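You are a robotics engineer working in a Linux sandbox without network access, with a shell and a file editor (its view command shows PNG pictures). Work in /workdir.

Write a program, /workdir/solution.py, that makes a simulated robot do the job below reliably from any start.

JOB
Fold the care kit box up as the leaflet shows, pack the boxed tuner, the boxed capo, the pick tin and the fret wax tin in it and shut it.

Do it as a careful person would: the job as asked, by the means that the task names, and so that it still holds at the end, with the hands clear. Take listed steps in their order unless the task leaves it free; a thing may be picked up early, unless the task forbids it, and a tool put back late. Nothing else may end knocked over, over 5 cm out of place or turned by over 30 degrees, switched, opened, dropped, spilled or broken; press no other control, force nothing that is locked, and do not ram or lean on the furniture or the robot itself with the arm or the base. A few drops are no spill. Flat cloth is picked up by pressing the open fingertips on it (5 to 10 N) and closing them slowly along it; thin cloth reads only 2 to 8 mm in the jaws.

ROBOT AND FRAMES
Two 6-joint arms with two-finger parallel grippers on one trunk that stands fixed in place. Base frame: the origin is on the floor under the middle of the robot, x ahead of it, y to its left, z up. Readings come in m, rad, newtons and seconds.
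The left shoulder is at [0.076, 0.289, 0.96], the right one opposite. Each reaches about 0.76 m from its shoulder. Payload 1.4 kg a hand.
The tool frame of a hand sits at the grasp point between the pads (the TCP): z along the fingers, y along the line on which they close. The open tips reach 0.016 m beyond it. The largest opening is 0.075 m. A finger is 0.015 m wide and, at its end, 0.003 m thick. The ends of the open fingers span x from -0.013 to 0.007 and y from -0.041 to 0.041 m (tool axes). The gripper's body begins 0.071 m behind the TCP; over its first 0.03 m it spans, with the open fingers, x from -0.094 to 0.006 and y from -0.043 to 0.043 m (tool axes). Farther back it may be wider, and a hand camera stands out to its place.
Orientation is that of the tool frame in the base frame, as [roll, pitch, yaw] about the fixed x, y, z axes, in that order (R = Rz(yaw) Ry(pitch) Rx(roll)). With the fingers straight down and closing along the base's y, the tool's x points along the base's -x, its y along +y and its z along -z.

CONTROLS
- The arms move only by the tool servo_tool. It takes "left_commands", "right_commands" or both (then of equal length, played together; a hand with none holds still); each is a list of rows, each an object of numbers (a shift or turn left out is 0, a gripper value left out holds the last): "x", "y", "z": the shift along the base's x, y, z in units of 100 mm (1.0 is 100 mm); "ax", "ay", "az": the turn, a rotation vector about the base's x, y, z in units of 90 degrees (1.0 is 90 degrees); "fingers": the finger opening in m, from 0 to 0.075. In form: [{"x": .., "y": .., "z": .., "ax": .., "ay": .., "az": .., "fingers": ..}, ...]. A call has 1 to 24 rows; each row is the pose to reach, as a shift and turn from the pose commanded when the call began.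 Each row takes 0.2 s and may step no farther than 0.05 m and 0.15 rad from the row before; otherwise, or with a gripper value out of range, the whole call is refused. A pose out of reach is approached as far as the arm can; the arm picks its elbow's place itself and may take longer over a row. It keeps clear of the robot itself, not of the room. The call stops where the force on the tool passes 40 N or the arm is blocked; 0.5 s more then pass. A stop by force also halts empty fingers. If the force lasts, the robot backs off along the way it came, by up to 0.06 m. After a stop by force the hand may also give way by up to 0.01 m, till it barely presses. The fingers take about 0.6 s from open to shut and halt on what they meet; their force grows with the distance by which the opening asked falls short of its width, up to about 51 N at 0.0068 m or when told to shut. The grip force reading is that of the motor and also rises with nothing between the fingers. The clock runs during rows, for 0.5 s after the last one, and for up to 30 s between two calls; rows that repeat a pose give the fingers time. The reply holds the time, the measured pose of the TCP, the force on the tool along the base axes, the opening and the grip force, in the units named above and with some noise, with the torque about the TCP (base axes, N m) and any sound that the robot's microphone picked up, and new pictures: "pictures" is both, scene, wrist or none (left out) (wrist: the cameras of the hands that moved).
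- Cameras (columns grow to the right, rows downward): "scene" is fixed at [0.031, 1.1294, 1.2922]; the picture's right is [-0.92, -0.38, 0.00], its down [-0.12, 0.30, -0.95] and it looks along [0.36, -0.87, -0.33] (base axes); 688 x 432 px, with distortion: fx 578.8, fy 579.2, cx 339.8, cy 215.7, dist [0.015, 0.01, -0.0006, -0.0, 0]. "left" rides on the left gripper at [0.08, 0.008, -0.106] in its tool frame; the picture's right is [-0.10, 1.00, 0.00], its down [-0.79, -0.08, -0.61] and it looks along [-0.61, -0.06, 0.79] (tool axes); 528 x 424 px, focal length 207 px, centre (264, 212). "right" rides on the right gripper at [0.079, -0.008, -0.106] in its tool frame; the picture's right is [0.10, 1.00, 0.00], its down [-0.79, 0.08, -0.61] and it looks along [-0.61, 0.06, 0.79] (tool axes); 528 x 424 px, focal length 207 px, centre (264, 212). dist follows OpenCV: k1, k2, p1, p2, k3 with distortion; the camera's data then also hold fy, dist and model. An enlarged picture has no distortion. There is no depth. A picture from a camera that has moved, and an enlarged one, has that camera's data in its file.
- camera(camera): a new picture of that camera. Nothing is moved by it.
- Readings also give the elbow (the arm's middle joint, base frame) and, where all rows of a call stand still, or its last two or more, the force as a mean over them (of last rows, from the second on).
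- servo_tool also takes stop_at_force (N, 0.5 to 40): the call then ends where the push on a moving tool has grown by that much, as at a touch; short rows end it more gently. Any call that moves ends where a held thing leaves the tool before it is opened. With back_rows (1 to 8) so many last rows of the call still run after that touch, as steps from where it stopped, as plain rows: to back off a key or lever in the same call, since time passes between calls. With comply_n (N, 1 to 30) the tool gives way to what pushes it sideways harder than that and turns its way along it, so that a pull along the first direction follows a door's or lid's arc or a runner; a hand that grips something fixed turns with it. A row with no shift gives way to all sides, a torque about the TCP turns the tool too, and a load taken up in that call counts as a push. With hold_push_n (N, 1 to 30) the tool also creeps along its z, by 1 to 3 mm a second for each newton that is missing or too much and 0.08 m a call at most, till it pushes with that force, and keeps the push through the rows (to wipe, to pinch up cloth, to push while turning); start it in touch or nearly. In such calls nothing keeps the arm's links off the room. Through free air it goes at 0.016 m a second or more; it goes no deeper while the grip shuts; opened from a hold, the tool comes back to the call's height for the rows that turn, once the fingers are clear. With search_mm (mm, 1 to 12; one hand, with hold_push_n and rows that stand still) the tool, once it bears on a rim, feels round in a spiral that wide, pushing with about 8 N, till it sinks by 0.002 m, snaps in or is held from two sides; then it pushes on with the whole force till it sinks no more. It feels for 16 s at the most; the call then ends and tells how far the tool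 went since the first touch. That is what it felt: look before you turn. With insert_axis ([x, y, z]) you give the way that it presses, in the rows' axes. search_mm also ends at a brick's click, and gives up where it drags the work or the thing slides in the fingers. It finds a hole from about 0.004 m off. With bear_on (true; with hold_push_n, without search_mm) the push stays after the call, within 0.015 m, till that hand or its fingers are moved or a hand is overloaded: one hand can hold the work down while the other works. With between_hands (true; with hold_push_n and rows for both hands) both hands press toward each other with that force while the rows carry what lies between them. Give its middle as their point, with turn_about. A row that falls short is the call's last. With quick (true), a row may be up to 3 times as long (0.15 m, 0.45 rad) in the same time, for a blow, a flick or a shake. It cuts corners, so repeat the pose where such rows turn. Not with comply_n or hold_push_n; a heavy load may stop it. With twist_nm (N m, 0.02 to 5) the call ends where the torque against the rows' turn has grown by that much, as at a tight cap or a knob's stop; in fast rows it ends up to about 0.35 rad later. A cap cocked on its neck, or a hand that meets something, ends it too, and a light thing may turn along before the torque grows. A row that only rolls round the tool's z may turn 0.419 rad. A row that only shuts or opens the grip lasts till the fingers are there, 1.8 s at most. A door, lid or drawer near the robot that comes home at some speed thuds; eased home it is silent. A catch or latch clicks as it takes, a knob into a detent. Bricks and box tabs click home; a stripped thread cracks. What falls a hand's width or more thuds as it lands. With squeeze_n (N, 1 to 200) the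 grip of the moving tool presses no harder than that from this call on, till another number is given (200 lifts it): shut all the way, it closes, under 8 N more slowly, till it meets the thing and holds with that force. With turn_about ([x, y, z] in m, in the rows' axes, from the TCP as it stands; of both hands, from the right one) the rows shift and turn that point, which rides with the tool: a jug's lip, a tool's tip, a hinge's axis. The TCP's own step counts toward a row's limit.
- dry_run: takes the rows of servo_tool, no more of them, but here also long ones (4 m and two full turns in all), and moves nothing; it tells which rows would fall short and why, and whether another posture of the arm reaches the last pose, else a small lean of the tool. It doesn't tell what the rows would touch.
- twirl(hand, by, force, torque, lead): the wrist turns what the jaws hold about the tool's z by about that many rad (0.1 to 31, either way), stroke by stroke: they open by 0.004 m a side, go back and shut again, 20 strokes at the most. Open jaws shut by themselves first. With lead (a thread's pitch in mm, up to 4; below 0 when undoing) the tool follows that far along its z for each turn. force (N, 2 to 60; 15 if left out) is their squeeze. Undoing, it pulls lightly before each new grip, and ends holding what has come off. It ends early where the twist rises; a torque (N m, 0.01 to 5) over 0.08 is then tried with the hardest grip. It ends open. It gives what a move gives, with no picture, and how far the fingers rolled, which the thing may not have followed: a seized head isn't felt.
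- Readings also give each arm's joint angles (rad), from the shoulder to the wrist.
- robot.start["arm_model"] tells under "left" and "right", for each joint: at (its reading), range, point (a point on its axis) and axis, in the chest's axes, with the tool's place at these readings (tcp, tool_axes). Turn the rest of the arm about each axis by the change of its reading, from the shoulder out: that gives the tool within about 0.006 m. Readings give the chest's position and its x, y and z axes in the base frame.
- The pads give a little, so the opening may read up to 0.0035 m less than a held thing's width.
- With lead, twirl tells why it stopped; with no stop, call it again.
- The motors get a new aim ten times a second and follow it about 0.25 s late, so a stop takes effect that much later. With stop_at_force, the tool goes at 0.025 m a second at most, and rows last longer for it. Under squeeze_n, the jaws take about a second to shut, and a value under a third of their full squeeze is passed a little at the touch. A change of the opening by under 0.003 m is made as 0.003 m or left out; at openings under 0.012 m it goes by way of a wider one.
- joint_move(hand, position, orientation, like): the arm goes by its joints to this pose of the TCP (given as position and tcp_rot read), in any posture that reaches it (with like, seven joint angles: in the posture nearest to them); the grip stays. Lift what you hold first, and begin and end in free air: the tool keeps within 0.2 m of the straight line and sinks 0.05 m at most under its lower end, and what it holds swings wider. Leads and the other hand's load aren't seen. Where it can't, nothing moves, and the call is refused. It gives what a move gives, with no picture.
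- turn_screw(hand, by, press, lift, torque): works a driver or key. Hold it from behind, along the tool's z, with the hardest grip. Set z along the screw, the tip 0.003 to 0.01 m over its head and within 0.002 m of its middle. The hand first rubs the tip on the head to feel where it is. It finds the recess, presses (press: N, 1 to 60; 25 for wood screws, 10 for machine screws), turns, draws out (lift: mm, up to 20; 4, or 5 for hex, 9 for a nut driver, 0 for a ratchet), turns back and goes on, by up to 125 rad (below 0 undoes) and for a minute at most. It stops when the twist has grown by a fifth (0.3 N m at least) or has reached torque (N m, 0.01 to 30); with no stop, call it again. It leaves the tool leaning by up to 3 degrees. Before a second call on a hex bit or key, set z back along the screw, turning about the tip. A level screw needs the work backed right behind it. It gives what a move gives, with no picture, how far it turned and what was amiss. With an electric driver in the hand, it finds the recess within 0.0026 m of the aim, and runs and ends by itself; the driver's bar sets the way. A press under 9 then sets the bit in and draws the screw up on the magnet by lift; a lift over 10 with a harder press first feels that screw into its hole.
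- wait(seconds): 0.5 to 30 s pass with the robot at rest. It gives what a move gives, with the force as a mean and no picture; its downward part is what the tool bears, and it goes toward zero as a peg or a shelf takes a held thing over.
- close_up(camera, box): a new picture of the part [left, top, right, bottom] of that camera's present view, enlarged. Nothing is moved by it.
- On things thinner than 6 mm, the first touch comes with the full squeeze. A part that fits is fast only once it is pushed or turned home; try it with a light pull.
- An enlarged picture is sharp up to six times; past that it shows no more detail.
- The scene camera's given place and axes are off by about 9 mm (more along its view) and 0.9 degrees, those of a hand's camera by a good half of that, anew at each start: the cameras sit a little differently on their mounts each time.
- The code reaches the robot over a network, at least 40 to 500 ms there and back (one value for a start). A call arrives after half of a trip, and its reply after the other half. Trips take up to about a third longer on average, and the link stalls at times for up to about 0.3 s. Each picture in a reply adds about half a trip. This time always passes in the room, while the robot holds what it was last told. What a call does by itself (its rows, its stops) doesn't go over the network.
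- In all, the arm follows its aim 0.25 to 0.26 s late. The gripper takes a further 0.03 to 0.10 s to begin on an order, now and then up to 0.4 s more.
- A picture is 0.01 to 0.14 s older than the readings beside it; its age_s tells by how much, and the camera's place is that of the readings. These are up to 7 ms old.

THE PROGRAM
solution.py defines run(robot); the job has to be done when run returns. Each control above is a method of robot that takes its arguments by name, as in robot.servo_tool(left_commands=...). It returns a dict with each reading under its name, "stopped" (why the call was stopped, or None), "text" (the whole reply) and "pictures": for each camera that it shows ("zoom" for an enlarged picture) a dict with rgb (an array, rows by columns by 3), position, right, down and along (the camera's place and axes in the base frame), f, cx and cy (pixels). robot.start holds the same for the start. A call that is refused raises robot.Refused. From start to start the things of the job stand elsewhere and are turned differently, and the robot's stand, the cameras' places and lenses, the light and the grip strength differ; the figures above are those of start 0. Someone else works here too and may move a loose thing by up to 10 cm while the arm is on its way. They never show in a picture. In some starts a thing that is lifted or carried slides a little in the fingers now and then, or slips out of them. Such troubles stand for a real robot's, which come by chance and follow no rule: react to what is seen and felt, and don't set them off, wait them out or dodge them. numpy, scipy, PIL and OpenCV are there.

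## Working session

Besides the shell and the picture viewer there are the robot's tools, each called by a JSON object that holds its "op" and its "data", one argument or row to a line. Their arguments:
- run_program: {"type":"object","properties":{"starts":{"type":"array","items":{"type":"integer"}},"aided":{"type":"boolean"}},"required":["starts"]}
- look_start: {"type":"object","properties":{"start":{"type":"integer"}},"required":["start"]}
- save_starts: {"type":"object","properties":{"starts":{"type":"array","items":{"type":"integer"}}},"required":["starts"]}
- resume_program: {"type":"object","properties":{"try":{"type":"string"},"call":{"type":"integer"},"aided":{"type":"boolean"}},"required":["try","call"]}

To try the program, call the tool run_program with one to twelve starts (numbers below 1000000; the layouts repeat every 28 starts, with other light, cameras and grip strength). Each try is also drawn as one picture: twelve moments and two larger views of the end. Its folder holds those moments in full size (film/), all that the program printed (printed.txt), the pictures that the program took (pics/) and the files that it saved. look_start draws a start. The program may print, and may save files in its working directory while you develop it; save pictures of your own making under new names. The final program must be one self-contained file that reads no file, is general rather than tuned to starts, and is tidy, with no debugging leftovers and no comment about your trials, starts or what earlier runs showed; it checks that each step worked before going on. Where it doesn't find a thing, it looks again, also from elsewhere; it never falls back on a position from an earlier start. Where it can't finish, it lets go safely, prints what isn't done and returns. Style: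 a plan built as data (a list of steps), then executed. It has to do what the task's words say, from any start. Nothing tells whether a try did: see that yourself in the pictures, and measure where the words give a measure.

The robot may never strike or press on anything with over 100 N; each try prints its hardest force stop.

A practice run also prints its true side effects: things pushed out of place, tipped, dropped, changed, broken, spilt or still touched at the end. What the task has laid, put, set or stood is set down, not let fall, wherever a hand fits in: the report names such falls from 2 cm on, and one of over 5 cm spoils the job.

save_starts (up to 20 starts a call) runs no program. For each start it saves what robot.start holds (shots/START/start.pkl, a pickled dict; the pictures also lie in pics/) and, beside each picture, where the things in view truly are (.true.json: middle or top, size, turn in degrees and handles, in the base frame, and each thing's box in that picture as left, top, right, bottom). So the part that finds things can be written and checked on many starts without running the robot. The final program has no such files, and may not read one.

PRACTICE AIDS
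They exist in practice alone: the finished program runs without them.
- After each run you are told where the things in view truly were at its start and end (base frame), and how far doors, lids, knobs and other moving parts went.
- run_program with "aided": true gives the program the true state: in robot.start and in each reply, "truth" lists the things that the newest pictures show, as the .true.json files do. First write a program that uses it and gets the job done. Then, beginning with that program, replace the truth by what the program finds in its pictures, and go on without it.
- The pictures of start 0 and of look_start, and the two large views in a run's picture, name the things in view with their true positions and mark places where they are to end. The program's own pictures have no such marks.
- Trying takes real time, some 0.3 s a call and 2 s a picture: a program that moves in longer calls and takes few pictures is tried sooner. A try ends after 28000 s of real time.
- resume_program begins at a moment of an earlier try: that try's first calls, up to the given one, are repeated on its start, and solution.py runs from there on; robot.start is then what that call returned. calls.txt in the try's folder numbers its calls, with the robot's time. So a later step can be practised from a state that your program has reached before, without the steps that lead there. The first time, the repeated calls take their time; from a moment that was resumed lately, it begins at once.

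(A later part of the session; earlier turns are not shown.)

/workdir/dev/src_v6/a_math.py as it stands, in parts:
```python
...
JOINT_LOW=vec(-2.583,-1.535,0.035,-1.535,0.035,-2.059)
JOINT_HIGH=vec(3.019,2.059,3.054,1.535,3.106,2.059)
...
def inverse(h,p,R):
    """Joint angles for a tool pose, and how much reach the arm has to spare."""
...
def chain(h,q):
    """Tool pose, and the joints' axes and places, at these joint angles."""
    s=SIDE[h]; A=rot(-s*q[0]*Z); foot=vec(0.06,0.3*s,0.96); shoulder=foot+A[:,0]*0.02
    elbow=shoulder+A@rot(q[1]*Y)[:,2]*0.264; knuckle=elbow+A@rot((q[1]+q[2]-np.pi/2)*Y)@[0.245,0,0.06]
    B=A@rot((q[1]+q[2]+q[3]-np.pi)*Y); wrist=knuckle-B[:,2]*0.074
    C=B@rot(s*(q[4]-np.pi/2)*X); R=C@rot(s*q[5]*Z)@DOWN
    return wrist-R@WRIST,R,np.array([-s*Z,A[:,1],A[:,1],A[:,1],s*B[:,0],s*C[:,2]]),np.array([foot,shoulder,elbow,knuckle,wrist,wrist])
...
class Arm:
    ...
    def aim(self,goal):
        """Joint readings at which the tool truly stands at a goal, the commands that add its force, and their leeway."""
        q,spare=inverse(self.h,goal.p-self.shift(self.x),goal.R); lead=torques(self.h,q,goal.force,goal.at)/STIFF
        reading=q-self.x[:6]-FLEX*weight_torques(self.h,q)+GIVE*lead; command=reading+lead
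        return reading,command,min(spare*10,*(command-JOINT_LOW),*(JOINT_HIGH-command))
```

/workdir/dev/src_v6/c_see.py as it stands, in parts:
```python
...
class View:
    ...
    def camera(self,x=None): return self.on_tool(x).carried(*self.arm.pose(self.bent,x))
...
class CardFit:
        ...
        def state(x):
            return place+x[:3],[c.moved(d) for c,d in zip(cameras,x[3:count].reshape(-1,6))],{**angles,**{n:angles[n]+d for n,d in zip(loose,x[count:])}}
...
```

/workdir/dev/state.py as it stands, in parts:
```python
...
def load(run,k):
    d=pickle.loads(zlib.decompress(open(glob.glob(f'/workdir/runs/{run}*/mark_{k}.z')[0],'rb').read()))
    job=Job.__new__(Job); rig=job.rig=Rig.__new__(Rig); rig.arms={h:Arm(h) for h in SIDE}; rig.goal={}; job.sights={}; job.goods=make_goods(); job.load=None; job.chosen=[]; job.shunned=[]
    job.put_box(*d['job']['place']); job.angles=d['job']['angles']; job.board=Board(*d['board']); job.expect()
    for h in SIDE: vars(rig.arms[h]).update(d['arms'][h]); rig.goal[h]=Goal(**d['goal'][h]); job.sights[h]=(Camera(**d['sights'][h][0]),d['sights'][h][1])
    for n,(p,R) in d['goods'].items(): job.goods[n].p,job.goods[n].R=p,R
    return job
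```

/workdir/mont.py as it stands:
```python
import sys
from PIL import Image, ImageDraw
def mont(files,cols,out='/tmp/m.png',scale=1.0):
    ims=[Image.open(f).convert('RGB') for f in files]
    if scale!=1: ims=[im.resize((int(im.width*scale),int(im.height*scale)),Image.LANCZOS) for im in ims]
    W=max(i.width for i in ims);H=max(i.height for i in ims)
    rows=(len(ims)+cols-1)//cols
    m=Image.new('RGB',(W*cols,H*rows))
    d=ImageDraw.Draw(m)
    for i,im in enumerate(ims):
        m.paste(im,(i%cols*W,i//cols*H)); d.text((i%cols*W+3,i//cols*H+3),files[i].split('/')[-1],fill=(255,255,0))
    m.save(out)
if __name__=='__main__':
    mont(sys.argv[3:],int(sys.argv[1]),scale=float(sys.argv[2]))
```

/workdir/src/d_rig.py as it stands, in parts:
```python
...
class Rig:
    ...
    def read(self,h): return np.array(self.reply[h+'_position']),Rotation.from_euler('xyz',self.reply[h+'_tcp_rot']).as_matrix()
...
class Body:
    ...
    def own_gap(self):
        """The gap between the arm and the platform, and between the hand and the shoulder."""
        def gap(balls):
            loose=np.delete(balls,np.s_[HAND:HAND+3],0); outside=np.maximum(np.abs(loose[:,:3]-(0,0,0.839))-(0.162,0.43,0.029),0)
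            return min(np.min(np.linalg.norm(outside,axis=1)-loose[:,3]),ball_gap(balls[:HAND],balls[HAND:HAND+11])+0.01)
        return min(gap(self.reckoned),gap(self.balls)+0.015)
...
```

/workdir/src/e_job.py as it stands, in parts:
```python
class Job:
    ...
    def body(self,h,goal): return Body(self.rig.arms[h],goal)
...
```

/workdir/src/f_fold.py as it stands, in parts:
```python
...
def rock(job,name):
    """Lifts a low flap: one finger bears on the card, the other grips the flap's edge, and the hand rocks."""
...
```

```bash
cd /workdir && cat dev/state.py && sed -n 131,138p runs/114_start60/calls.txt | cut -c1-400; grep -n "force on the tool" runs/1{00,11,14}*/log.txt runs/09[89]*/log.txt | grep "#" | cut -c1-200
```

```text
import os,glob,pickle,zlib; os.environ['OMP_NUM_THREADS']=os.environ['OPENBLAS_NUM_THREADS']='1'
for f in sorted(glob.glob('/workdir/src/*.py')): exec(open(f).read())
np.set_printoptions(precision=3,suppress=True,linewidth=200)
def load(run,k):
    d=pickle.loads(zlib.decompress(open(glob.glob(f'/workdir/runs/{run}*/mark_{k}.z')[0],'rb').read()))
    job=Job.__new__(Job); rig=job.rig=Rig.__new__(Rig); rig.arms={h:Arm(h) for h in SIDE}; rig.goal={}; job.sights={}; job.goods=make_goods(); job.load=None; job.chosen=[]; job.shunned=[]
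    job.put_box(*d['job']['place']); job.angles=d['job']['angles']; job.board=Board(*d['board']); job.expect()
    for h in SIDE: vars(rig.arms[h]).update(d['arms'][h]); rig.goal[h]=Goal(**d['goal'][h]); job.sights[h]=(Camera(**d['sights'][h][0]),d['sights'][h][1])
    for n,(p,R) in d['goods'].items(): job.goods[n].p,job.goods[n].R=p,R
    return job
131 290.6 s servo_tool
132 292.1 s servo_tool
133 295.0 s servo_tool
134 296.6 s servo_tool
135 301.1 s servo_tool
136 302.0 s joint_move
137 307.1 s servo_tool
138 308.2 s servo_tool
runs/111_start32/log.txt:82:    # 64 servo l7 [531, 3, 855] F[0, 0, -4] o10 stopped in row 7 (left hand): the force on the tool passed its limit at 40 N (the readings are from after the stop); the com
runs/111_start32/log.txt:95:    # 74 servo l6 [507, 19, 843] F[-6, 4, -4] o10 stopped in row 3 (left hand): the force on the tool passed its limit at 40 N (the readings are from after the stop); the c
runs/111_start32/log.txt:177:    # 141 servo l14 [399, 32, 781] F[-5, 4, 0] o61 stopped in row 8 (left hand): the force on the tool passed its limit at 57 N (the readings are from after the stop); the
runs/111_start32/log.txt:630:    # 496 servo r9 [411, -182, 780] F[-11, -2, 8] o65 stopped in row 2 (right hand): the force on the tool passed its limit at 48 N (the readings are from after the stop);
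runs/111_start39/log.txt:775:    # 612 servo r4 [380, -236, 769] F[5, 1, 8] o68 stopped in row 3 (right hand): the force on the tool passed its limit at 40 N (the readings are from after the stop); th
runs/114_start60/log.txt:165:    # 133 servo l14 [484, -9, 776] F[20, -11, -1] o62 stopped in row 8 (left hand): the force on the tool passed its limit at 87 N (the readings are from after the stop); 
runs/098_start8/log.txt:235:    # 187 servo l14 [502, 65, 780] F[-6, 2, 0] o71 stopped in row 4 (left hand): the force on the tool passed its limit at 48 N (the readings are from after the stop); the 
runs/098_start8/log.txt:286:    # 231 servo l14 [507, 59, 784] F[-3, 2, 6] o62 stopped in row 4 (left hand): the force on the tool passed its limit at 49 N (the readings are from after the stop); the 
runs/098_start8/log.txt:508:    # 416 servo l16 [354, 211, 775] F[-3, -2, 2] o0 stopped in row 11 (left hand): the force on the tool passed its limit at 40 N (the readings are from after the stop); th
```

```bash
cd /workdir && cat > /tmp/t1.py <<'P'
exec(open('/workdir/dev/state.py').read())
class Stop(Exception): pass
def probe(run,k,name,push=30):
    job=load(run,k); log=[]
    global approach,press
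    approach=lambda *a:None; press=lambda *a:push
    def move(step=0,hold=0,look=0,squeeze=0,**paths):
        for h,gs in paths.items():
            for g in gs if isinstance(gs,list) else [gs]:
                r,c,m=job.rig.arms[h].aim(g); b=job.body(h,g); print(h,g.p,'read',r,'cmd',c,f'margin {m:.3f} spare {inverse(h,*chain(h,c)[:2])[1]:.3f} own {b.own_gap():.3f}')
    job.rig.move=move; job.rig.settle=lambda *a:0; job.inspect=lambda:0
    rock(job,name)
probe('114_start60',4,'N',35)
print(JOINT_LOW,JOINT_HIGH)
P
python3 /tmp/t1.py; ls runs/114_start60 | head -30; python3 - <<'P'
import json
for l in open('/workdir/runs/114_start60/calls.txt').readlines()[:3]: print(l[:200])
P
```

```text
left [0.382 0.06  0.774] read [ 0.781  0.715  1.679  0.61   1.599 -0.835] cmd [ 0.781  0.715  1.679  0.61   1.599 -0.835] margin 0.925 spare 0.128 own 0.052
left [0.385 0.06  0.77 ] read [ 0.775  0.748  1.675  0.601  1.593 -0.839] cmd [ 0.775  0.786  1.695  0.584  1.482 -0.834] margin 0.951 spare 0.131 own 0.052
left [0.389 0.06  0.775] read [ 0.732  0.831  1.503  0.791  1.5   -0.887] cmd [ 0.732  0.87   1.523  0.761  1.396 -0.897] margin 0.774 spare 0.103 own 0.052
left [0.392 0.059 0.778] read [ 0.705  0.899  1.373  0.923  1.442 -0.923] cmd [ 0.705  0.939  1.392  0.868  1.366 -0.942] margin 0.667 spare 0.083 own 0.052
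left [0.394 0.059 0.78 ] read [ 0.68   0.98   1.226  1.063  1.389 -0.961] cmd [ 0.68   1.02   1.244  0.982  1.339 -0.99 ] margin 0.553 spare 0.064 own 0.052
left [0.397 0.059 0.783] read [ 0.657  1.077  1.054  1.216  1.34  -1.001] cmd [ 0.657  1.117  1.07   1.107  1.314 -1.04 ] margin 0.415 spare 0.044 own 0.052
left [0.4   0.059 0.784] read [ 0.635  1.201  0.836  1.391  1.295 -1.044] cmd [ 0.635  1.241  0.851  1.255  1.291 -1.092] margin 0.223 spare 0.024 own 0.052
left [0.4   0.059 0.784] read [ 0.635  1.193  0.834  1.402  1.296 -1.039] cmd [ 0.635  1.215  0.843  1.327  1.293 -1.065] margin 0.208 spare 0.023 own 0.052
left [0.398 0.059 0.785] read [ 0.637  1.181  0.854  1.394  1.295 -1.037] cmd [ 0.637  1.203  0.862  1.321  1.291 -1.063] margin 0.214 spare 0.025 own 0.052
left [0.396 0.059 0.786] read [ 0.64   1.169  0.873  1.387  1.294 -1.035] cmd [ 0.64   1.191  0.881  1.314  1.289 -1.061] margin 0.221 spare 0.026 own 0.052
left [0.394 0.059 0.787] read [ 0.642  1.158  0.891  1.379  1.293 -1.032] cmd [ 0.642  1.18   0.899  1.308  1.287 -1.059] margin 0.227 spare 0.028 own 0.052
left [0.394 0.059 0.79 ] read [ 0.642  1.144  0.885  1.4    1.293 -1.026] cmd [ 0.642  1.144  0.885  1.4    1.293 -1.026] margin 0.135 spare 0.027 own 0.052
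left [0.383 0.06  0.832] read [ 0.767  0.638  1.554  0.844  1.568 -0.848] cmd [ 0.767  0.638  1.554  0.844  1.568 -0.848] margin 0.691 spare 0.107 own 0.052
[-2.583 -1.535  0.035 -1.535  0.035 -2.059] [3.019 2.059 3.054 1.535 3.106 2.059]
calls.txt
film
film.png
fit_023.jpg
fit_070.jpg
fit_086.jpg
fit_106.jpg
fit_122.jpg
fit_145.jpg
fit_164.jpg
fit_180.jpg
fit_204.jpg
fit_219.jpg
fit_237.jpg
fit_267.jpg
fit_281.jpg
fit_296.jpg
fit_313.jpg
fit_331.jpg
fit_349.jpg
fit_359.jpg
fit_375.jpg
fit_386.jpg
fit_409.jpg
fit_449.jpg
fit_472.jpg
fit_483.jpg
fit_501.jpg
fit_529.jpg
fit_543.jpg
1 2.0 s servo_tool

2 2.8 s joint_move

3 5.7 s servo_tool
```

```bash
cd /workdir && sed -n 228,240p runs/098_start8/log.txt | cut -c1-170; echo; sed -n 281,290p runs/098_start8/log.txt | cut -c1-170; echo; sed -n 171,181p runs/111_start32/log.txt | cut -c1-170; echo; sed -n 622,633p runs/111_start32/log.txt | cut -c1-170; echo;  sed -n 770,778p runs/111_start39/log.txt | cut -c1-170; echo; grep -h -A1 "servo l4 .* F.*o6[0-9]" runs/114_start*/log.txt | grep -v "^--" | cut -c1-90 | paste - - | head -40
```

```text
    # 181 servo l2 [491, 73, 778] F[1, -1, 1] o75  
  181 confirm [3.0, -0.4, -1.1] [7, 0, -1]
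    # 182 servo l2 [493, 72, 773] F[-8, 3, 1] o75  
    # 183 servo l2 [495, 70, 773] F[-9, 4, 1] o75  
    # 184 servo l6 [492, 72, 767] F[-2, 0, 21] o75  
    # 185 servo l2 [490, 73, 764] F[-3, 0, 27] o75  
    # 186 servo l4 [488, 73, 765] F[5, -2, 27] o67  
    # 187 servo l14 [502, 65, 780] F[-6, 2, 0] o71 stopped in row 4 (left hand): the force on the tool passed its limit at 48 N (the readings are from after the stop); th
  TROUBLE 187 Trouble('stopped in row 4 (left hand): the force on the tool passed its limit at 48 N (the readings are from after the stop); the commanded pose is now the 
    # 188 servo l10 [498, 69, 852] F[0, -1, -2] o75  
    # 189 servo l20 [329, 411, 951] F[4, 1, 2] o75  
    # 190 servo l24 [494, 146, 861] F[-6, 2, 0] o75  
    # 191 servo l7 [494, 71, 848] F[-4, 0, 1] o75  

    # 226 servo l2 [493, 68, 776] F[-5, 3, 0] o75  
    # 227 servo l2 [493, 66, 774] F[-9, 4, 1] o75  
    # 228 servo l6 [492, 68, 767] F[-5, 2, 21] o75  
    # 229 servo l2 [491, 69, 765] F[-2, -1, 27] o74  
    # 230 servo l4 [489, 68, 764] F[4, -2, 27] o63  
    # 231 servo l14 [507, 59, 784] F[-3, 2, 6] o62 stopped in row 4 (left hand): the force on the tool passed its limit at 49 N (the readings are from after the stop); th
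  TROUBLE 231 Trouble('stopped in row 4 (left hand): the force on the tool passed its limit at 49 N (the readings are from after the stop); the commanded pose is now the 
    # 232 servo l10 [501, 64, 856] F[0, 0, -3] o72  
    # 233 servo r6 [325, -419, 971] F[0, 0, -1] o75  
    # 234 servo l20 [327, 410, 944] F[1, 0, 0] o75  

    # 135 servo l2 [375, 35, 779] F[0, 0, 2] o75  
    # 136 servo l2 [376, 36, 778] F[-1, 1, 2] o75  
    # 137 servo l6 [373, 36, 772] F[3, -2, 22] o75  
    # 138 servo l2 [372, 36, 771] F[-1, 1, 24] o75  
    # 139 servo l2 [371, 37, 769] F[4, -1, 28] o75  
    # 140 servo l4 [373, 38, 769] F[0, -3, 28] o66  
    # 141 servo l14 [399, 32, 781] F[-5, 4, 0] o61 stopped in row 8 (left hand): the force on the tool passed its limit at 57 N (the readings are from after the stop); th
  TROUBLE 141 Trouble('stopped in row 8 (left hand): the force on the tool passed its limit at 57 N (the readings are from after the stop); the commanded pose is now the 
    # 142 servo l6 [430, 16, 791] F[-10, 6, -2] o71  
    # 143 servo l2 [430, 16, 791] F[-10, 5, -1] o71  
    # 144 joint  

  488 confirm [0.4, 0.3, 0.0] [2, -3, 0]
    # 489 servo r2 [396, -183, 778] F[-3, 0, 2] o75  
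    # 490 servo r2 [397, -183, 778] F[-3, 0, 2] o75  
    # 491 servo r6 [394, -184, 771] F[2, -1, 20] o75  
    # 492 servo r2 [391, -184, 769] F[1, -2, 26] o75  
    # 493 servo r2 [391, -185, 768] F[3, 1, 28] o75  
    # 494 servo r4 [394, -185, 768] F[-2, -2, 26] o63  
    # 495 servo r14 [411, -186, 772] F[-8, -2, 19] o46  
    # 496 servo r9 [411, -182, 780] F[-11, -2, 8] o65 stopped in row 2 (right hand): the force on the tool passed its limit at 48 N (the readings are from after the stop)
  TROUBLE 496 Trouble('stopped in row 2 (right hand): the force on the tool passed its limit at 48 N (the readings are from after the stop); the commanded pose is now the

    # 607 servo r2 [382, -236, 774] F[-1, 0, 2] o75  
    # 608 servo r2 [381, -238, 773] F[2, 0, 0] o75  
    # 609 servo r6 [381, -238, 768] F[0, 2, 18] o75  
    # 610 servo r3 [378, -239, 767] F[2, 2, 26] o75  
    # 611 servo r2 [378, -239, 767] F[0, 3, 27] o75  
    # 612 servo r4 [380, -236, 769] F[5, 1, 8] o68 stopped in row 3 (right hand): the force on the tool passed its limit at 40 N (the readings are from after the stop); t
  TROUBLE 612 Trouble('stopped in row 3 (right hand): the force on the tool passed its limit at 40 N (the readings are from after the stop); the commanded pose is now the
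    # 613 servo r10 [378, -237, 845] F[0, 0, -3] o75  
    # 614 servo r2 [378, -237, 845] F[0, 1, -2] o75  

    # 32 servo l4 [363, 244, 780] F[0, 0, 2] o62  	    # 33 servo l2 [363, 244, 778] F[0, 0, 2] o62  
    # 66 servo l4 [434, 176, 766] F[4, 2, 26] o62  	    # 67 servo l18 [432, 155, 777] F[0, 2, 20] o46  
    # 99 servo l4 [348, 52, 766] F[-2, 0, 26] o63  	    # 100 servo l14 [363, 53, 776] F[-1, 0, 21] o52  
    # 115 servo l4 [349, 52, 766] F[-3, 0, 27] o64  	    # 116 servo l14 [364, 54, 776] F[-2, 1, 21] o52  
    # 168 servo l4 [498, 52, 768] F[4, 2, 27] o66  	    # 169 servo l14 [478, 52, 788] F[2, 0, 17] o52  
    # 188 servo l4 [495, 54, 768] F[4, 1, 29] o63  	    # 189 servo l14 [476, 54, 786] F[2, -1, 16] o45  
    # 714 servo l4 [572, 334, 787] F[-1, 0, 3] o68  	    # 715 servo l2 [572, 333, 782] F[-8, 0, 1] o68  
    # 727 servo l4 [353, 316, 781] F[0, 0, 3] o62  	    # 728 servo l2 [353, 317, 780] F[-2, 0, 2] o62  
    # 30 servo l4 [515, 291, 786] F[-8, 1, 1] o68  	    # 31 servo l2 [516, 292, 785] F[-5, 1, 1] o68  
    # 121 servo l4 [299, 54, 768] F[-3, -4, 26] o64  	    # 122 servo l14 [315, 54, 782] F[-2, 0, 20] o54  
    # 137 servo l4 [299, 55, 768] F[-3, -2, 29] o62  	    # 138 servo l14 [315, 56, 781] F[-1, -1, 17] o49  
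    # 175 servo l4 [507, 51, 766] F[2, 0, 27] o66  	    # 176 servo l14 [489, 52, 782] F[5, -2, 14] o50  
    # 195 servo l4 [501, 58, 767] F[4, -1, 27] o64  	    # 196 servo l14 [483, 57, 781] F[3, 1, 18] o46  
    # 52 servo l4 [393, 387, 782] F[0, 1, 2] o68  	    # 53 servo l2 [394, 390, 780] F[-4, -2, 1] o68  
    # 115 servo l4 [360, 184, 767] F[2, 2, 26] o63  	    # 116 servo l18 [360, 169, 786] F[0, 1, 4] o45 stopped in row 15 (left hand): the held
    # 154 servo l4 [283, 60, 768] F[-2, 0, 28] o66  	    # 155 servo l14 [302, 61, 783] F[-2, 0, 18] o52  
    # 195 servo l4 [489, 70, 766] F[2, -1, 29] o68  	    # 196 servo l14 [472, 67, 781] F[-1, 1, 22] o52  
    # 215 servo l4 [483, 67, 766] F[4, -1, 28] o65  	    # 216 servo l14 [464, 66, 780] F[-2, 2, 23] o49  
    # 601 servo l4 [412, 465, 770] F[0, 0, 1] o68  	    # 602 servo l2 [414, 465, 768] F[-5, -2, 2] o68  
    # 114 servo l4 [340, 64, 768] F[-4, -2, 28] o64  	    # 115 servo l14 [356, 65, 782] F[-2, 1, 16] o52  
    # 129 servo l4 [336, 64, 767] F[-5, -4, 28] o67  	    # 130 servo l14 [351, 64, 781] F[1, -3, 23] o52  
    # 182 servo l4 [496, 57, 766] F[0, 0, 29] o67  	    # 183 servo l14 [477, 59, 778] F[-5, 2, 27] o51  
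    # 588 servo l4 [586, 372, 788] F[1, 0, 2] o68  	    # 589 servo l2 [587, 372, 783] F[2, -1, 0] o68  
    # 601 servo l4 [364, 363, 781] F[-1, 0, 2] o62  	    # 602 servo l2 [366, 363, 779] F[1, 0, 2] o62  
    # 61 servo l4 [291, 299, 777] F[0, 0, 2] o62  	    # 62 servo l2 [292, 299, 776] F[0, 0, 1] o62  
    # 98 servo l4 [348, 196, 771] F[1, 2, 28] o61  	    # 99 servo l18 [354, 183, 793] F[2, 3, 20] o44  
    # 130 servo l4 [275, 96, 768] F[-1, -4, 28] o64  	    # 131 servo l14 [292, 86, 794] F[-1, -1, 20] o54  
    # 146 servo l4 [274, 95, 768] F[-2, -3, 27] o63  	    # 147 servo l14 [292, 85, 793] F[-2, -2, 17] o48  
    # 186 servo l4 [472, 80, 763] F[1, 1, 28] o67  	    # 187 servo l14 [454, 83, 754] F[-5, 3, 27] o52  
    # 206 servo l4 [475, 80, 766] F[3, 2, 26] o62  	    # 207 servo l14 [460, 84, 757] F[4, -1, 12] o47  
    # 665 servo l4 [391, 371, 784] F[0, 0, 2] o68  	    # 666 servo l2 [392, 372, 783] F[-5, -2, 2] o68  
    # 678 servo l4 [276, 346, 789] F[0, 0, 2] o62  	    # 679 servo l2 [277, 349, 789] F[-2, -2, 1] o62  
    # 32 servo l4 [543, 222, 791] F[0, 0, 1] o68  	    # 33 servo l2 [543, 221, 789] F[-2, 1, 2] o68  
    # 45 servo l4 [371, 198, 784] F[-1, 0, 2] o62  	    # 46 servo l2 [371, 197, 782] F[-2, 0, 2] o62  
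    # 132 servo l4 [374, 39, 769] F[1, -2, 28] o67  	    # 133 servo l14 [484, -9, 776] F[20, -11, -1] o62 stopped in row 8 (left hand): the fo
    # 174 servo l4 [381, 41, 774] F[-3, 1, 28] o63  	    # 175 servo l14 [396, 45, 776] F[2, -2, 21] o50  
    # 229 servo l4 [510, 52, 770] F[2, 0, 28] o69  	    # 230 servo l14 [486, 50, 797] F[-2, 1, 23] o51  
    # 702 servo l4 [393, 410, 773] F[0, 0, 2] o68  	    # 703 servo l2 [393, 408, 769] F[-3, -1, 1] o68  
    # 715 servo l4 [489, 437, 779] F[0, 0, 2] o62  	    # 716 servo l2 [489, 437, 776] F[-1, 0, 3] o62  
```

```bash
cd /workdir && cat > solution.py <<'P'
import cv2,numpy as np
def run(robot):
    s=robot.start
    print(s['text'][:1500])
    for c in('scene','left'):
        r=robot.camera(camera=c); cv2.imwrite(f'x_{c}.jpg',np.asarray(r['pictures'][c]['rgb'])[...,::-1])
P
```

```text
(no output)
```

{"op": "resume_program", "data": {
  "try": "114_start60",
  "call": 133,
  "aided": true
}}

```text
start 60: the program ran to its end; ended at 295 s after 2 calls; force stops 1, the hardest at 87 N; side effects: none; picture: runs/115_start60/film.png
truly, at the start (base frame, m): care kit box middle [0.508, 0.005, 0.754], turned -179.0 degrees; boxed tuner middle [0.541, 0.225, 0.764], turned 91.0 degrees; care kit box inside top [0.508, 0.003, 0.756], turned -179.0 degrees; boxed capo middle [0.375, 0.206, 0.762], turned -156.0 degrees; pick tin middle [0.473, -0.445, 0.757], turned -27.0 degrees; fret wax tin middle [0.572, -0.45, 0.756], turned 114.0 degrees; care kit box right front ear middle [0.397, 0.106, 0.754], turned to -0.0 degrees (shut 90.0, open 0.0); care kit box right side middle [0.398, 0.004, 0.754], turned to 0.0 degrees (shut 90.0, open 0.0); care kit box front wall middle [0.507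, 0.106, 0.754], turned to -0.0 degrees (shut 90.0, open 0.0); care kit box wall top middle [0.507, 0.133, 0.754], turned to 0.0 degrees (shut 90.0, open 0.0); care kit box inner wall middle [0.507, 0.16, 0.754], turned to 0.0 degrees (shut 90.0, open 0.0); care kit box right lid wing middle [0.41, -0.196, 0.754], turned to 0.0 degrees (shut 90.0, open 0.0); care kit box right back ear middle [0.399, -0.097, 0.754], turned to 0.0 degrees (shut 90.0, open 0.0); packing board middle [0.509, -0.042, 0.746], turned -89.0 degrees; care kit box lid middle [0.51, -0.192, 0.754], turned to 0.0 degrees (shut 90.0, open 0.0); care kit box lid flap middle [0.511, -0.282, 0.754], turned to 0.0 degrees (shut 90.0, open 0.0)
truly, at the end (base frame, m): care kit box middle [0.558, -0.006, 0.754], turned -179.0 degrees; boxed tuner middle [0.397, 0.402, 0.751], turned -150.0 degrees; care kit box inside top [0.558, -0.008, 0.756], turned -179.0 degrees; boxed capo middle [0.495, 0.433, 0.749], turned -151.0 degrees; pick tin middle [0.473, -0.445, 0.757], turned -27.0 degrees; fret wax tin middle [0.572, -0.451, 0.756], turned 115.0 degrees; care kit box right side middle [0.448, -0.009, 0.76], turned to 13.1 degrees (shut 90.0, open 0.0); packing board middle [0.509, -0.042, 0.746], turned -89.0 degrees; care kit box right front ear middle [0.445, 0.094, 0.76], turned to 0.1 degrees (shut 90.0, open 0.0); care kit box front wall middle [0.555, 0.095, 0.755], turned to 0.3 degrees (shut 90.0, open 0.0); care kit box right back ear middle [0.45, -0.109, 0.76], turned to 0.2 degrees (shut 90.0, open 0.0); care kit box wall top middle [0.555, 0.122, 0.755], turned to 0.5 degrees (shut 90.0, open 0.0); care kit box inner wall middle [0.554, 0.145, 0.767], turned to 31.0 degrees (shut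 90.0, open 0.0); care kit box back wall middle [0.56, -0.107, 0.754], turned to -0.0 degrees (shut 90.0, open 0.0); care kit box left side middle [0.668, -0.003, 0.755], turned to 0.0 degrees (shut 90.0, open 0.0); care kit box left front ear middle [0.666, 0.099, 0.755], turned to 0.0 degrees (shut 90.0, open 0.0)
truly, parts that move: care kit box right front ear turns from 90 (shut) to 0 (open) degrees: -0 at the start, -0 to 0.1 on the way, 0.1 at the end; care kit box right side turns from 90 (shut) to 0 (open) degrees: 0 at the start, 0 to 13.1 on the way, 13.1 at the end; care kit box front wall turns from 90 (shut) to 0 (open) degrees: -0 at the start, -1 to 0.3 on the way, 0.3 at the end; care kit box wall top turns from 90 (shut) to 0 (open) degrees: 0 at the start, -1.3 to 6.4 on the way, 0.5 at the end; care kit box inner wall turns from 90 (shut) to 0 (open) degrees: 0 at the start, 0 to 64.6 on the way, 31 at the end; care kit box right lid wing turns from 90 (shut) to 0 (open) degrees: 0 at the start, 0 to 0.2 on the way, 0.2 at the end; care kit box right back ear turns from 90 (shut) to 0 (open) degrees: 0 at the start, 0 to 0.2 on the way, 0.2 at the end; care kit box lid turns from 90 (shut) to 0 (open) degrees: 0 at the start, 0 to 0 on the way, 0 at the end
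clock: 295.0
left_position: [0.4842, -0.0091, 0.7762]
left_tcp_rot: [-3.025, 0.239, 1.826]
left_contact_force: [20.7, -12.5, -1.0]
left_mean force: [2.4, -5.67, 37.99]
left_torque: [-0.15, -0.17, 0.02]
left_opening: 0.0616
left_gripper_force: 0.1
left_joint angles: [0.606, 1.487, 0.0, 0.171, 1.377, 1.326, -0.71]
left_elbow: [0.293, 0.1389, 0.9818]
right_position: [0.3348, -0.4262, 0.95]
right_tcp_rot: [-3.095, 0.064, 3.1]
right_contact_force: [-0.5, 0.2, 0.3]
right_mean force: [-0.27, -0.04, 0.39]
right_torque: [-0.02, 0.0, 0.02]
right_opening: 0.0749
right_gripper_force: 0.1
right_joint angles: [-0.37, 0.206, 0.0, 1.707, 1.15, 1.595, -0.328]
right_elbow: [0.129, -0.327, 1.2182]
left joints allow a turn about the tool's z of: [0.0, 0.0]
chest position: [0.0003, -0.0, 0.9598]
chest axes: [[1.0, 0.0, -0.0001], [0.0, 1.0, 0.0], [0.0001, 0.0, 1.0]]
stops so far: 1, the hardest at 87 N
stopped in row 8 (left hand): the force on the tool passed its limit at 87 N (the readings are from after the stop); the commanded pose is now the measured one
```

```bash
cd /workdir && awk '/^28 shut/,0' runs/114_start36/log.txt | sed -n 12,34p | cut -c1-170; echo; for r in 114_start35 114_start33 114_start60; do awk '/^28 shut/,0' runs/$r/log.txt | sed -n 5,100p | grep -A22 " measure True.* L=[67]" | cut -c1-150 | head -22; echo; done; python3 mont.py 2 1.0 runs/114_start36/fit_731.jpg runs/114_start35/fit_669.jpg
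```

```text
    #f 730 l True want [ 0. 80. 22.] is [-1. 79. 22.] [-1.  1.  2.]
    #f 730 r True want [ -0. -13.  73.] is [ -1. -14.  72.] [-2. -2.  2.]
    # 731 servo l8 [368, 163, 874] F[0, 0, -2] o65  
  731 measure True [1, -1, 0] L=55/69 NB=84/90 [374.0, 39.0, 2.0] WRONG
    # 732 servo l8 [366, 115, 857] F[-3, 2, 0] o65  
    # 733 servo r12 [368, -55, 806] F[-4, -2, 2] o0  
    # 734 servo r2 [369, -50, 807] F[-3, -1, 1] o0  
    #f 734 r True want [  0. -78.  38.] is [ -2. -79.  38.] [-3. -1.  1.]
    # 735 servo l3 [368, 85, 880] F[0, 6, 16] o49 r3 [370, -57, 803] F[-4, -8, 1] o0  
    # 736 servo l2 [366, 91, 872] F[2, 5, 15] o51 r2 [370, -57, 802] F[1, -7, 1] o0  
    # 737 servo l2 [365, 103, 863] F[2, 7, 10] o54 r2 [370, -53, 803] F[1, -6, 1] o0  
    # 738 servo l2 [358, 123, 857] F[-1, 2, 2] o41 r2 [369, -51, 804] F[1, -2, 1] o0 stopped in row 1 (left hand): the held thing left the tool; the commanded pose is now
    # 739 servo l2 [358, 124, 856] F[1, 6, 1] o41 r2 [370, -48, 805] F[3, -6, -2] o0  
    #f 739 l True want [ 0. 34. 95.] is [-11.  57.  81.] [1. 6. 1.]
    #f 739 r True want [  0. -78.  38.] is [ -2. -77.  35.] [ 3. -6. -2.]
    # 740 servo l3 [357, 125, 858] F[5, 6, 2] o38 r3 [373, -47, 806] F[-2, -8, 0] o0  
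    # 741 servo l2 [359, 123, 861] F[0, 8, 3] o38 r2 [374, -47, 807] F[-2, -9, 0] o0  
    # 742 servo l2 [362, 121, 862] F[1, 8, 4] o38 r2 [374, -49, 807] F[-1, -8, 0] o0  
    # 743 servo l2 [362, 120, 862] F[1, 10, 3] o38 r2 [373, -50, 807] F[4, -11, -2] o0  
    #f 743 l True want [ 0. 33. 97.] is [-10.  55.  90.] [ 1. 10.  3.]
    #f 743 r True want [  0. -78.  38.] is [  3. -80.  37.] [  4. -11.  -2.]
    # 744 servo l3 [363, 120, 855] F[2, 15, 5] o35 r3 [372, -50, 807] F[3, -14, 0] o0  
    # 745 servo l2 [363, 119, 856] F[1, 18, 6] o35 r2 [371, -50, 807] F[6, -16, 3] o0  

  669 measure True [-1, -1, 0] L=71/69 NB=83/90 [403.0, 32.0, -0.0] WRONG
    # 670 servo l8 [393, 103, 858] F[0, 1, 2] o65  
    # 671 servo r12 [391, -57, 809] F[-4, -2, 2] o0  
    # 672 servo r2 [391, -53, 810] F[-4, -2, 1] o0  
    #f 672 r True want [ -0. -78.  38.] is [ -2. -77.  38.] [-4. -2.  1.]
    # 673 servo l3 [397, 84, 866] F[-5, 2, 1] o41 r3 [393, -54, 809] F[-3, -1, 2] o0  
    # 674 servo l2 [396, 86, 866] F[-1, 1, 1] o41 r2 [393, -54, 809] F[1, 1, 0] o0  
    #f 674 l True want [ 0. 34. 95.] is [ 1. 34. 96.] [-1.  1.  1.]
    #f 674 r True want [ -0. -78.  38.] is [ -0. -78.  37.] [ 1.  1. -0.]
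    # 675 servo l2 [390, 88, 862] F[2, -1, 1] o38 r2 [393, -53, 809] F[2, 1, -1] o0  
    # 676 servo l2 [391, 86, 864] F[3, -1, -1] o38 r2 [394, -53, 810] F[0, 1, -1] o0  
    # 677 servo l2 [393, 84, 866] F[4, 0, 0] o38 r2 [394, -53, 810] F[4, 0, -2] o0  
    # 678 servo l2 [395, 85, 865] F[4, -2, 1] o38 r2 [393, -52, 810] F[-2, 0, -1] o0  
    #f 678 l True want [ 0. 33. 97.] is [-2. 34. 97.] [ 4. -2.  1.]
    #f 678 r True want [ -0. -78.  38.] is [  0. -77.  38.] [-2. -0. -1.]
    # 679 servo l3 [396, 85, 862] F[3, 1, 0] o33 r3 [392, -52, 810] F[2, -1, -2] o0  
    #f 679 l True want [ 0. 33. 97.] is [-1. 34. 96.] [ 3.  1. -0.]
    #f 679 r True want [ -0. -78.  38.] is [ -0. -77.  39.] [ 2. -1. -2.]
    # 680 servo l2 [396, 84, 863] F[5, 2, 0] o30 r2 [392, -52, 810] F[4, -1, -3] o0  
    #f 680 l True want [ 0. 33. 97.] is [-1. 34. 97.] [5. 2. 0.]
    #f 680 r True want [ -0. -78.  38.] is [ -1. -77.  38.] [ 4. -1. -3.]
    # 681 servo l2 [397, 88, 850] F[-5, 4, 2] o30 r2 [392, -53, 810] F[2, -1, -2] o0  

  667 measure True [0, 0, -1] L=69/68 NB=83/90 [398.0, 42.0, 1.0] WRONG
    # 668 servo l8 [389, 114, 855] F[-1, 1, 2] o65  
    # 669 servo r12 [397, -56, 808] F[-4, -2, 1] o0  
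    # 670 servo r2 [397, -52, 810] F[-1, -2, 1] o0  
    # 671 servo r2 [397, -51, 808] F[-4, -3, 1] o0  
    #f 671 r True want [  0. -78.  38.] is [ -2. -78.  39.] [-4. -3.  1.]
    # 672 servo l3 [392, 96, 864] F[-5, 3, 0] o41 r3 [398, -50, 807] F[-5, -2, 1] o0  
    #f 672 l True want [-0. 34. 95.] is [ 1. 34. 95.] [-5.  3. -0.]
    #f 672 r True want [  0. -78.  38.] is [ -0. -78.  37.] [-5. -2.  1.]
    # 673 servo l2 [389, 98, 861] F[4, 0, 0] o37 r2 [399, -50, 807] F[4, 0, -1] o0  
    # 674 servo l2 [388, 95, 863] F[5, 0, 1] o37 r2 [398, -50, 805] F[4, 0, -2] o0  
    # 675 servo l2 [389, 96, 864] F[3, -1, 0] o37 r2 [398, -50, 807] F[-3, -2, -1] o0  
    #f 675 l True want [-0. 33. 97.] is [-3. 35. 97.] [ 3. -1.  0.]
    #f 675 r True want [  0. -78.  38.] is [ -0. -77.  38.] [-3. -2. -1.]
    # 676 servo l3 [389, 93, 862] F[4, 1, 0] o33 r3 [398, -51, 807] F[-3, -2, -1] o0  
    #f 676 l True want [-0. 33. 97.] is [-3. 33. 98.] [4. 1. 0.]
    #f 676 r True want [  0. -78.  38.] is [ -0. -78.  38.] [-3. -2. -1.]
    # 677 servo l2 [390, 93, 859] F[4, 2, 1] o29 r2 [398, -50, 807] F[-1, -6, -2] o0  
    #f 677 l True want [-0. 33. 97.] is [-2. 33. 97.] [4. 2. 1.]
    #f 677 r True want [  0. -78.  38.] is [ -0. -78.  38.] [-1. -6. -2.]
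    # 678 servo l2 [392, 99, 848] F[-1, 4, 2] o29 r2 [399, -50, 808] F[-4, -4, -1] o0  
    #f 678 l True want [-0. 38. 85.] is [ 0. 38. 88.] [-1.  4.  2.]

  767 measure True [-1, -3, 1] L=72/70 NB=82/90 [401.0, 34.0, 1.0] WRONG
    # 768 servo l8 [391, 96, 860] F[0, 2, 2] o65  
    # 769 servo r12 [392, -53, 807] F[-2, -2, 2] o0  
    # 770 servo r2 [393, -48, 808] F[-3, -1, 1] o0  
    #f 770 r True want [ -0. -78.  38.] is [ -1. -78.  38.] [-3. -1.  1.]
    # 771 servo l3 [395, 77, 868] F[-4, 2, 0] o41 r3 [396, -47, 808] F[-4, 0, 1] o0  
    #f 771 l True want [ 0. 34. 95.] is [ 2. 32. 95.] [-4.  2. -0.]
    #f 771 r True want [ -0. -78.  38.] is [  1. -78.  38.] [-4. -0.  1.]
    # 772 servo l2 [390, 80, 866] F[5, -2, 0] o37 r2 [395, -46, 809] F[0, 0, 0] o0  
    # 773 servo l2 [390, 80, 867] F[1, 0, 0] o37 r2 [394, -47, 808] F[2, 1, 0] o0  
    # 774 servo l2 [390, 79, 868] F[2, 0, -1] o37 r2 [393, -48, 807] F[3, 0, -2] o0  
    # 775 servo l2 [391, 79, 869] F[-1, 0, -2] o37 r2 [393, -48, 807] F[2, -1, -1] o0  
    #f 775 l True want [-0. 33. 97.] is [-3. 35. 98.] [-1.  0. -2.]
    #f 775 r True want [ -0. -78.  38.] is [ -1. -78.  37.] [ 2. -1. -1.]
    # 776 servo l3 [392, 78, 868] F[5, 0, 0] o33 r3 [393, -47, 808] F[4, -1, -3] o0  
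    #f 776 l True want [-0. 33. 97.] is [-2. 33. 98.] [5. 0. 0.]
    #f 776 r True want [ -0. -78.  38.] is [ -1. -78.  38.] [ 4. -1. -3.]
    # 777 servo l2 [392, 78, 866] F[3, 1, 1] o30 r2 [393, -47, 808] F[0, -3, -2] o0  
    #f 777 l True want [-0. 33. 97.] is [-1. 34. 97.] [3. 1. 1.]
    #f 777 r True want [ -0. -78.  38.] is [ -1. -78.  38.] [ 0. -3. -2.]
    # 778 servo l2 [392, 85, 854] F[0, 2, 4] o30 r2 [395, -46, 809] F[-3, -5, -2] o0  
    #f 778 l True want [-0. 38. 85.] is [ 1. 38. 87.] [0. 2. 4.]
```

View /tmp/m.png

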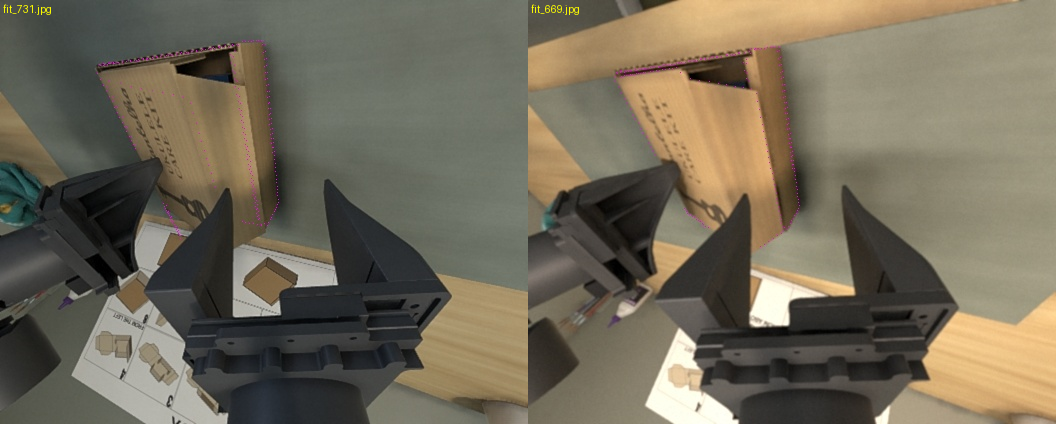

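```bash
cd /workdir && python3 mont.py 1 1.0 runs/114_start36/fit_783.jpg runs/114_start35/fit_700.jpg; cat dev/showconf.py | head -30; ls dev/
```

```text
exec(open('/workdir/dev/bench.py').read().split("def one(a)")[0])
ims=[]
for f in sys.argv[1:]:
    D=pickle.load(open(f,'rb')); job,views=jobof(D)
    class R: pass
    job.rig=R(); job.rig.goal=dict.fromkeys(SIDE)
    fit=job.card_fit(views); fit.refine(PANELS,[],0.003,(6,4,3)); s=fit.support(PANELS); print(f[-30:],len(s),s.mean().round(2),((fit.place-job.place)*[1000,1000,1]).round(1))
    ims.append(draw(views[0],fit.cameras[0],fit.frames()))
cv2.imwrite('/tmp/m.png',np.hstack(ims)[...,::-1])
bench.py
bench_spot.py
bench_trace.py
bench_track.py
cal1.py
cal2.py
cal3.py
cal4.py
clean.py
dbg.py
e1.py
e10.py
e11.py
e12.py
e13.py
e2.py
e20.py
e21.py
e22.py
e23.py
e24.py
e25.py
e26.py
e27.py
e28.py
e29.py
e3.py
e30.py
e31.py
e32.py
e33.py
e34.py
e4.py
e40.py
e5.py
e6.py
e7.py
e8.py
e9.py
errstat.py
exp.py
f_fold.py
f_fold_v1.py
fake.py
geo.py
geo2.py
kin.py
lib0.py
lib1.py
mock.py
off.py
off2.py
showconf.py
src_v1
src_v2
src_v3
src_v4
src_v5
src_v6
state.py
sub.py
tuckstat.py
vis0.py
x_plan.py
x_pry.py
```

View /tmp/m.png

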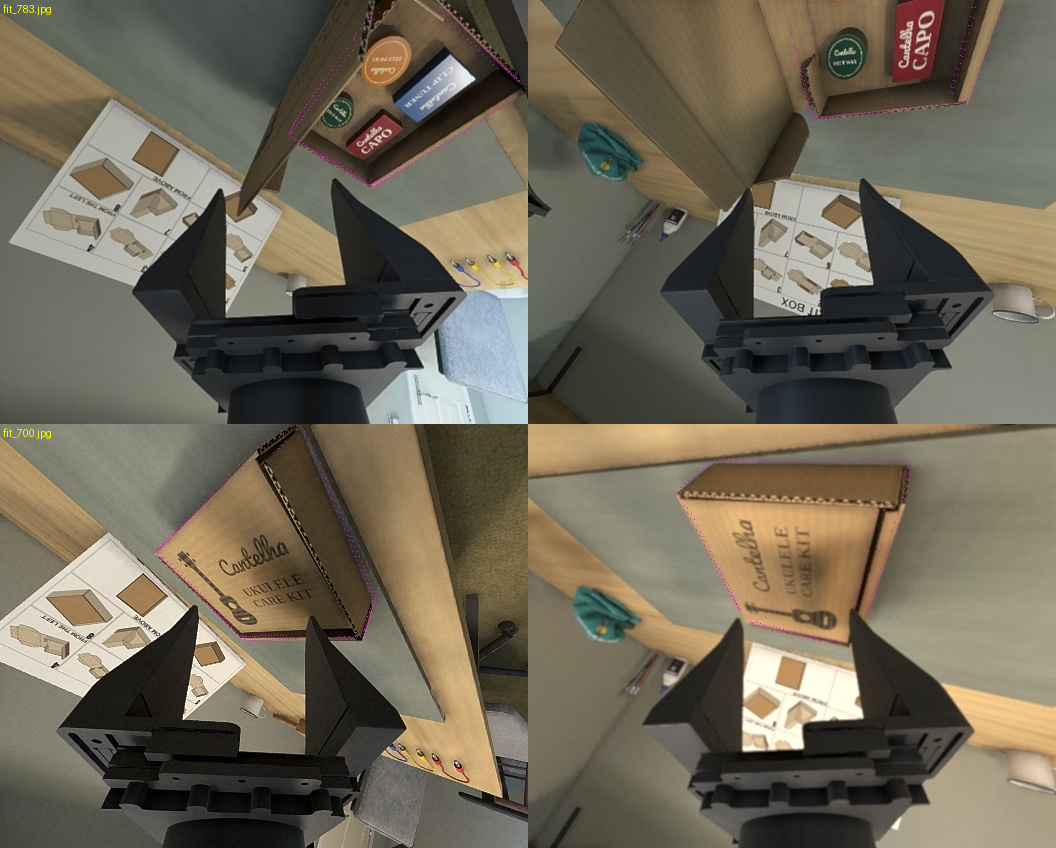

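```bash
cd /workdir && for r in 114_start28 114_start30 114_start35 114_start33 114_start60 114_start36 111_start37 100_start5; do echo $r; awk '/^7 fold/,/^8 fold/' runs/$r/log.txt | grep -E " #?f |measure" | tail -4 | cut -c1-150; done; echo; awk '/^14 roll/,/ measure True/' runs/114_start30/log.txt | grep -E " #?f |measure" | cut -c1-120; echo; awk '/^14 roll/,/ measure True/' runs/114_start33/log.txt | grep -E " #?f |measure" | cut -c1-120 | head -16
```

```text
114_start28
    #f 213 l True want [71. 35. 31.] is [69. 34. 32.] [2. 2. 0.]
    #f 217 l True want [67. 35. 29.] is [65. 32. 32.] [2. 0. 2.]
    #f 218 l True want [63. 35. 26.] is [62. 32. 26.] [ 5. -1.  2.]
  226 measure True [3, 0, -1] F=70/73 [391.0, 28.0, 3.0] 
114_start30
    #f 219 l True want [71. 35. 31.] is [67. 37. 30.] [ 3.  4. -1.]
    #f 220 l True want [67. 35. 29.] is [62. 36. 27.] [ 8.  1. -0.]
    #f 224 l True want [63. 35. 26.] is [60. 31. 27.] [ 4. -0.  3.]
  233 measure True [4, -1, 0] F=71/74 [398.0, 26.0, 3.0] 
114_start35
    #f 204 l True want [71. 35. 31.] is [67. 36. 29.] [7. 1. 0.]
    #f 205 l True want [67. 35. 29.] is [67. 36. 29.] [7. 0. 1.]
    #f 206 l True want [63. 35. 26.] is [62. 35. 26.] [6. 1. 1.]
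  214 measure True [1, 0, -1] F=74/76 [403.0, 24.0, -0.0] 
114_start33
    #f 240 l True want [71. 35. 31.] is [68. 36. 30.] [ 9.  0. -2.]
    #f 241 l True want [67. 35. 29.] is [63. 36. 28.] [ 8. -0. -0.]
    #f 242 l True want [63. 35. 26.] is [59. 34. 26.] [7. 0. 1.]
  250 measure True [5, 1, 0] F=77/80 [395.0, 36.0, 4.0] 
114_start60
    #f 254 l True want [71. 35. 31.] is [67. 35. 30.] [ 9. -1. -1.]
    #f 255 l True want [67. 35. 29.] is [63. 35. 28.] [ 9. -0. -0.]
    #f 259 l True want [63. 35. 26.] is [57. 31. 26.] [ 5. -2.  4.]
  267 measure True [4, -1, 0] F=78/80 [413.0, 29.0, 2.0] 
114_start36
    #f 229 l True want [71. 35. 31.] is [68. 36. 28.] [ 8. -1. -0.]
    #f 230 l True want [67. 35. 29.] is [63. 35. 27.] [8. 1. 0.]
    #f 231 l True want [63. 35. 26.] is [60. 35. 24.] [ 7. -0. -1.]
  239 measure True [6, -1, 0] F=76/80 [375.0, 42.0, 3.0] 
111_start37
    #f 247 l True want [71. 35. 31.] is [68. 32. 32.] [5. 1. 1.]
    #f 248 l True want [67. 35. 29.] is [66. 32. 30.] [6. 1. 2.]
    #f 249 l True want [63. 35. 26.] is [61. 32. 26.] [ 6. -1.  2.]
  258 measure True [2, -3, -1] F=75/78 [397.0, 30.0, 1.0] 
100_start5
    #f 205 l True want [71. 35. 31.] is [68. 36. 28.] [ 8. -0. -3.]
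    #f 206 l True want [67. 35. 29.] is [65. 36. 28.] [ 8. -1. -2.]
    #f 207 l True want [63. 35. 26.] is [61. 36. 26.] [ 6.  1. -1.]
  216 measure True [2, -3, -1] F=72/74 [394.0, 31.0, 2.0] 

    #f 349 l True want [-20. 133.  34.] is [-22. 133.  34.] [-0.  4. -2.]
    #f 350 l True want [-20. 122.  49.] is [-23. 121.  49.] [ 0.  3. -2.]
    #f 352 l True want [-20. 106.  61.] is [-22. 107.  62.] [-3.  5. -1.]
    #f 356 l True want [-20.  83.  69.] is [-18.  82.  68.] [5. 2. 4.]
    #f 357 l True want [-20.  63.  70.] is [-18.  61.  69.] [-4.  3.  2.]
    #f 358 l True want [-20.  54.  67.] is [-18.  53.  67.] [-3.  4.  3.]
    #f 359 l True want [-20.  48.  62.] is [-18.  47.  63.] [-1.  3.  5.]
    #f 361 l True want [-20.  45.  53.] is [-18.  45.  56.] [ 3.  0. 14.]
  367 measure track [1.1, -1.4, 0.2] [0, -1, 0] q0.93 W90 T9 I90 F79 N79
   f 371 l False want [-20.  44.  46.] is [-23.  50.  48.] [ 6.  0. 28.]
  378 measure True [-2, 0, 0] W=52/53 I=56/50 [396.0, 29.0, 4.0] 

    #f 354 l True want [-20. 133.  33.] is [-24. 133.  34.] [ 1.  4. -0.]
    #f 356 l True want [-20. 122.  47.] is [-18. 122.  47.] [ 4.  3. -3.]
    #f 360 l True want [-20. 105.  59.] is [-17. 104.  59.] [0. 3. 4.]
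    #f 364 l True want [-20.  82.  67.] is [-17.  82.  66.] [3. 1. 0.]
    #f 365 l True want [-20.  62.  68.] is [-21.  61.  70.] [-2.  4.  2.]
    #f 366 l True want [-20.  53.  65.] is [-22.  54.  66.] [-3.  4.  4.]
    #f 367 l True want [-20.  48.  62.] is [-21.  48.  62.] [-3.  3.  5.]
    #f 368 l True want [-20.  45.  53.] is [-21.  47.  54.] [-1.  2.  6.]
  374 measure track [-0.7, -3.8, -0.6] [1, -3, 0] q0.92 W85 T7 I87 F79 N80
    #f 378 l True want [-20.  44.  46.] is [-22.  49.  44.] [-3.  4.  6.]
    #f 379 l True want [-20.  44.  40.] is [-23.  45.  41.] [-3.  4.  7.]
    #f 382 l True want [-20.  48.  33.] is [-21.  50.  33.] [ 3. -4. 15.]
    #f 386 l True want [-20.  49.  32.] is [-19.  44.  29.] [ 2. -7.  1.]
    #f 390 l True want [-20.  49.  32.] is [-18.  47.  32.] [ 1. -9.  0.]
    #f 391 l True want [-20.  49.  32.] is [-20.  49.  33.] [ 1. -7.  0.]
    #f 392 l True want [-20.  49.  32.] is [-20.  51.  33.] [ 2. -6.  0.]
```

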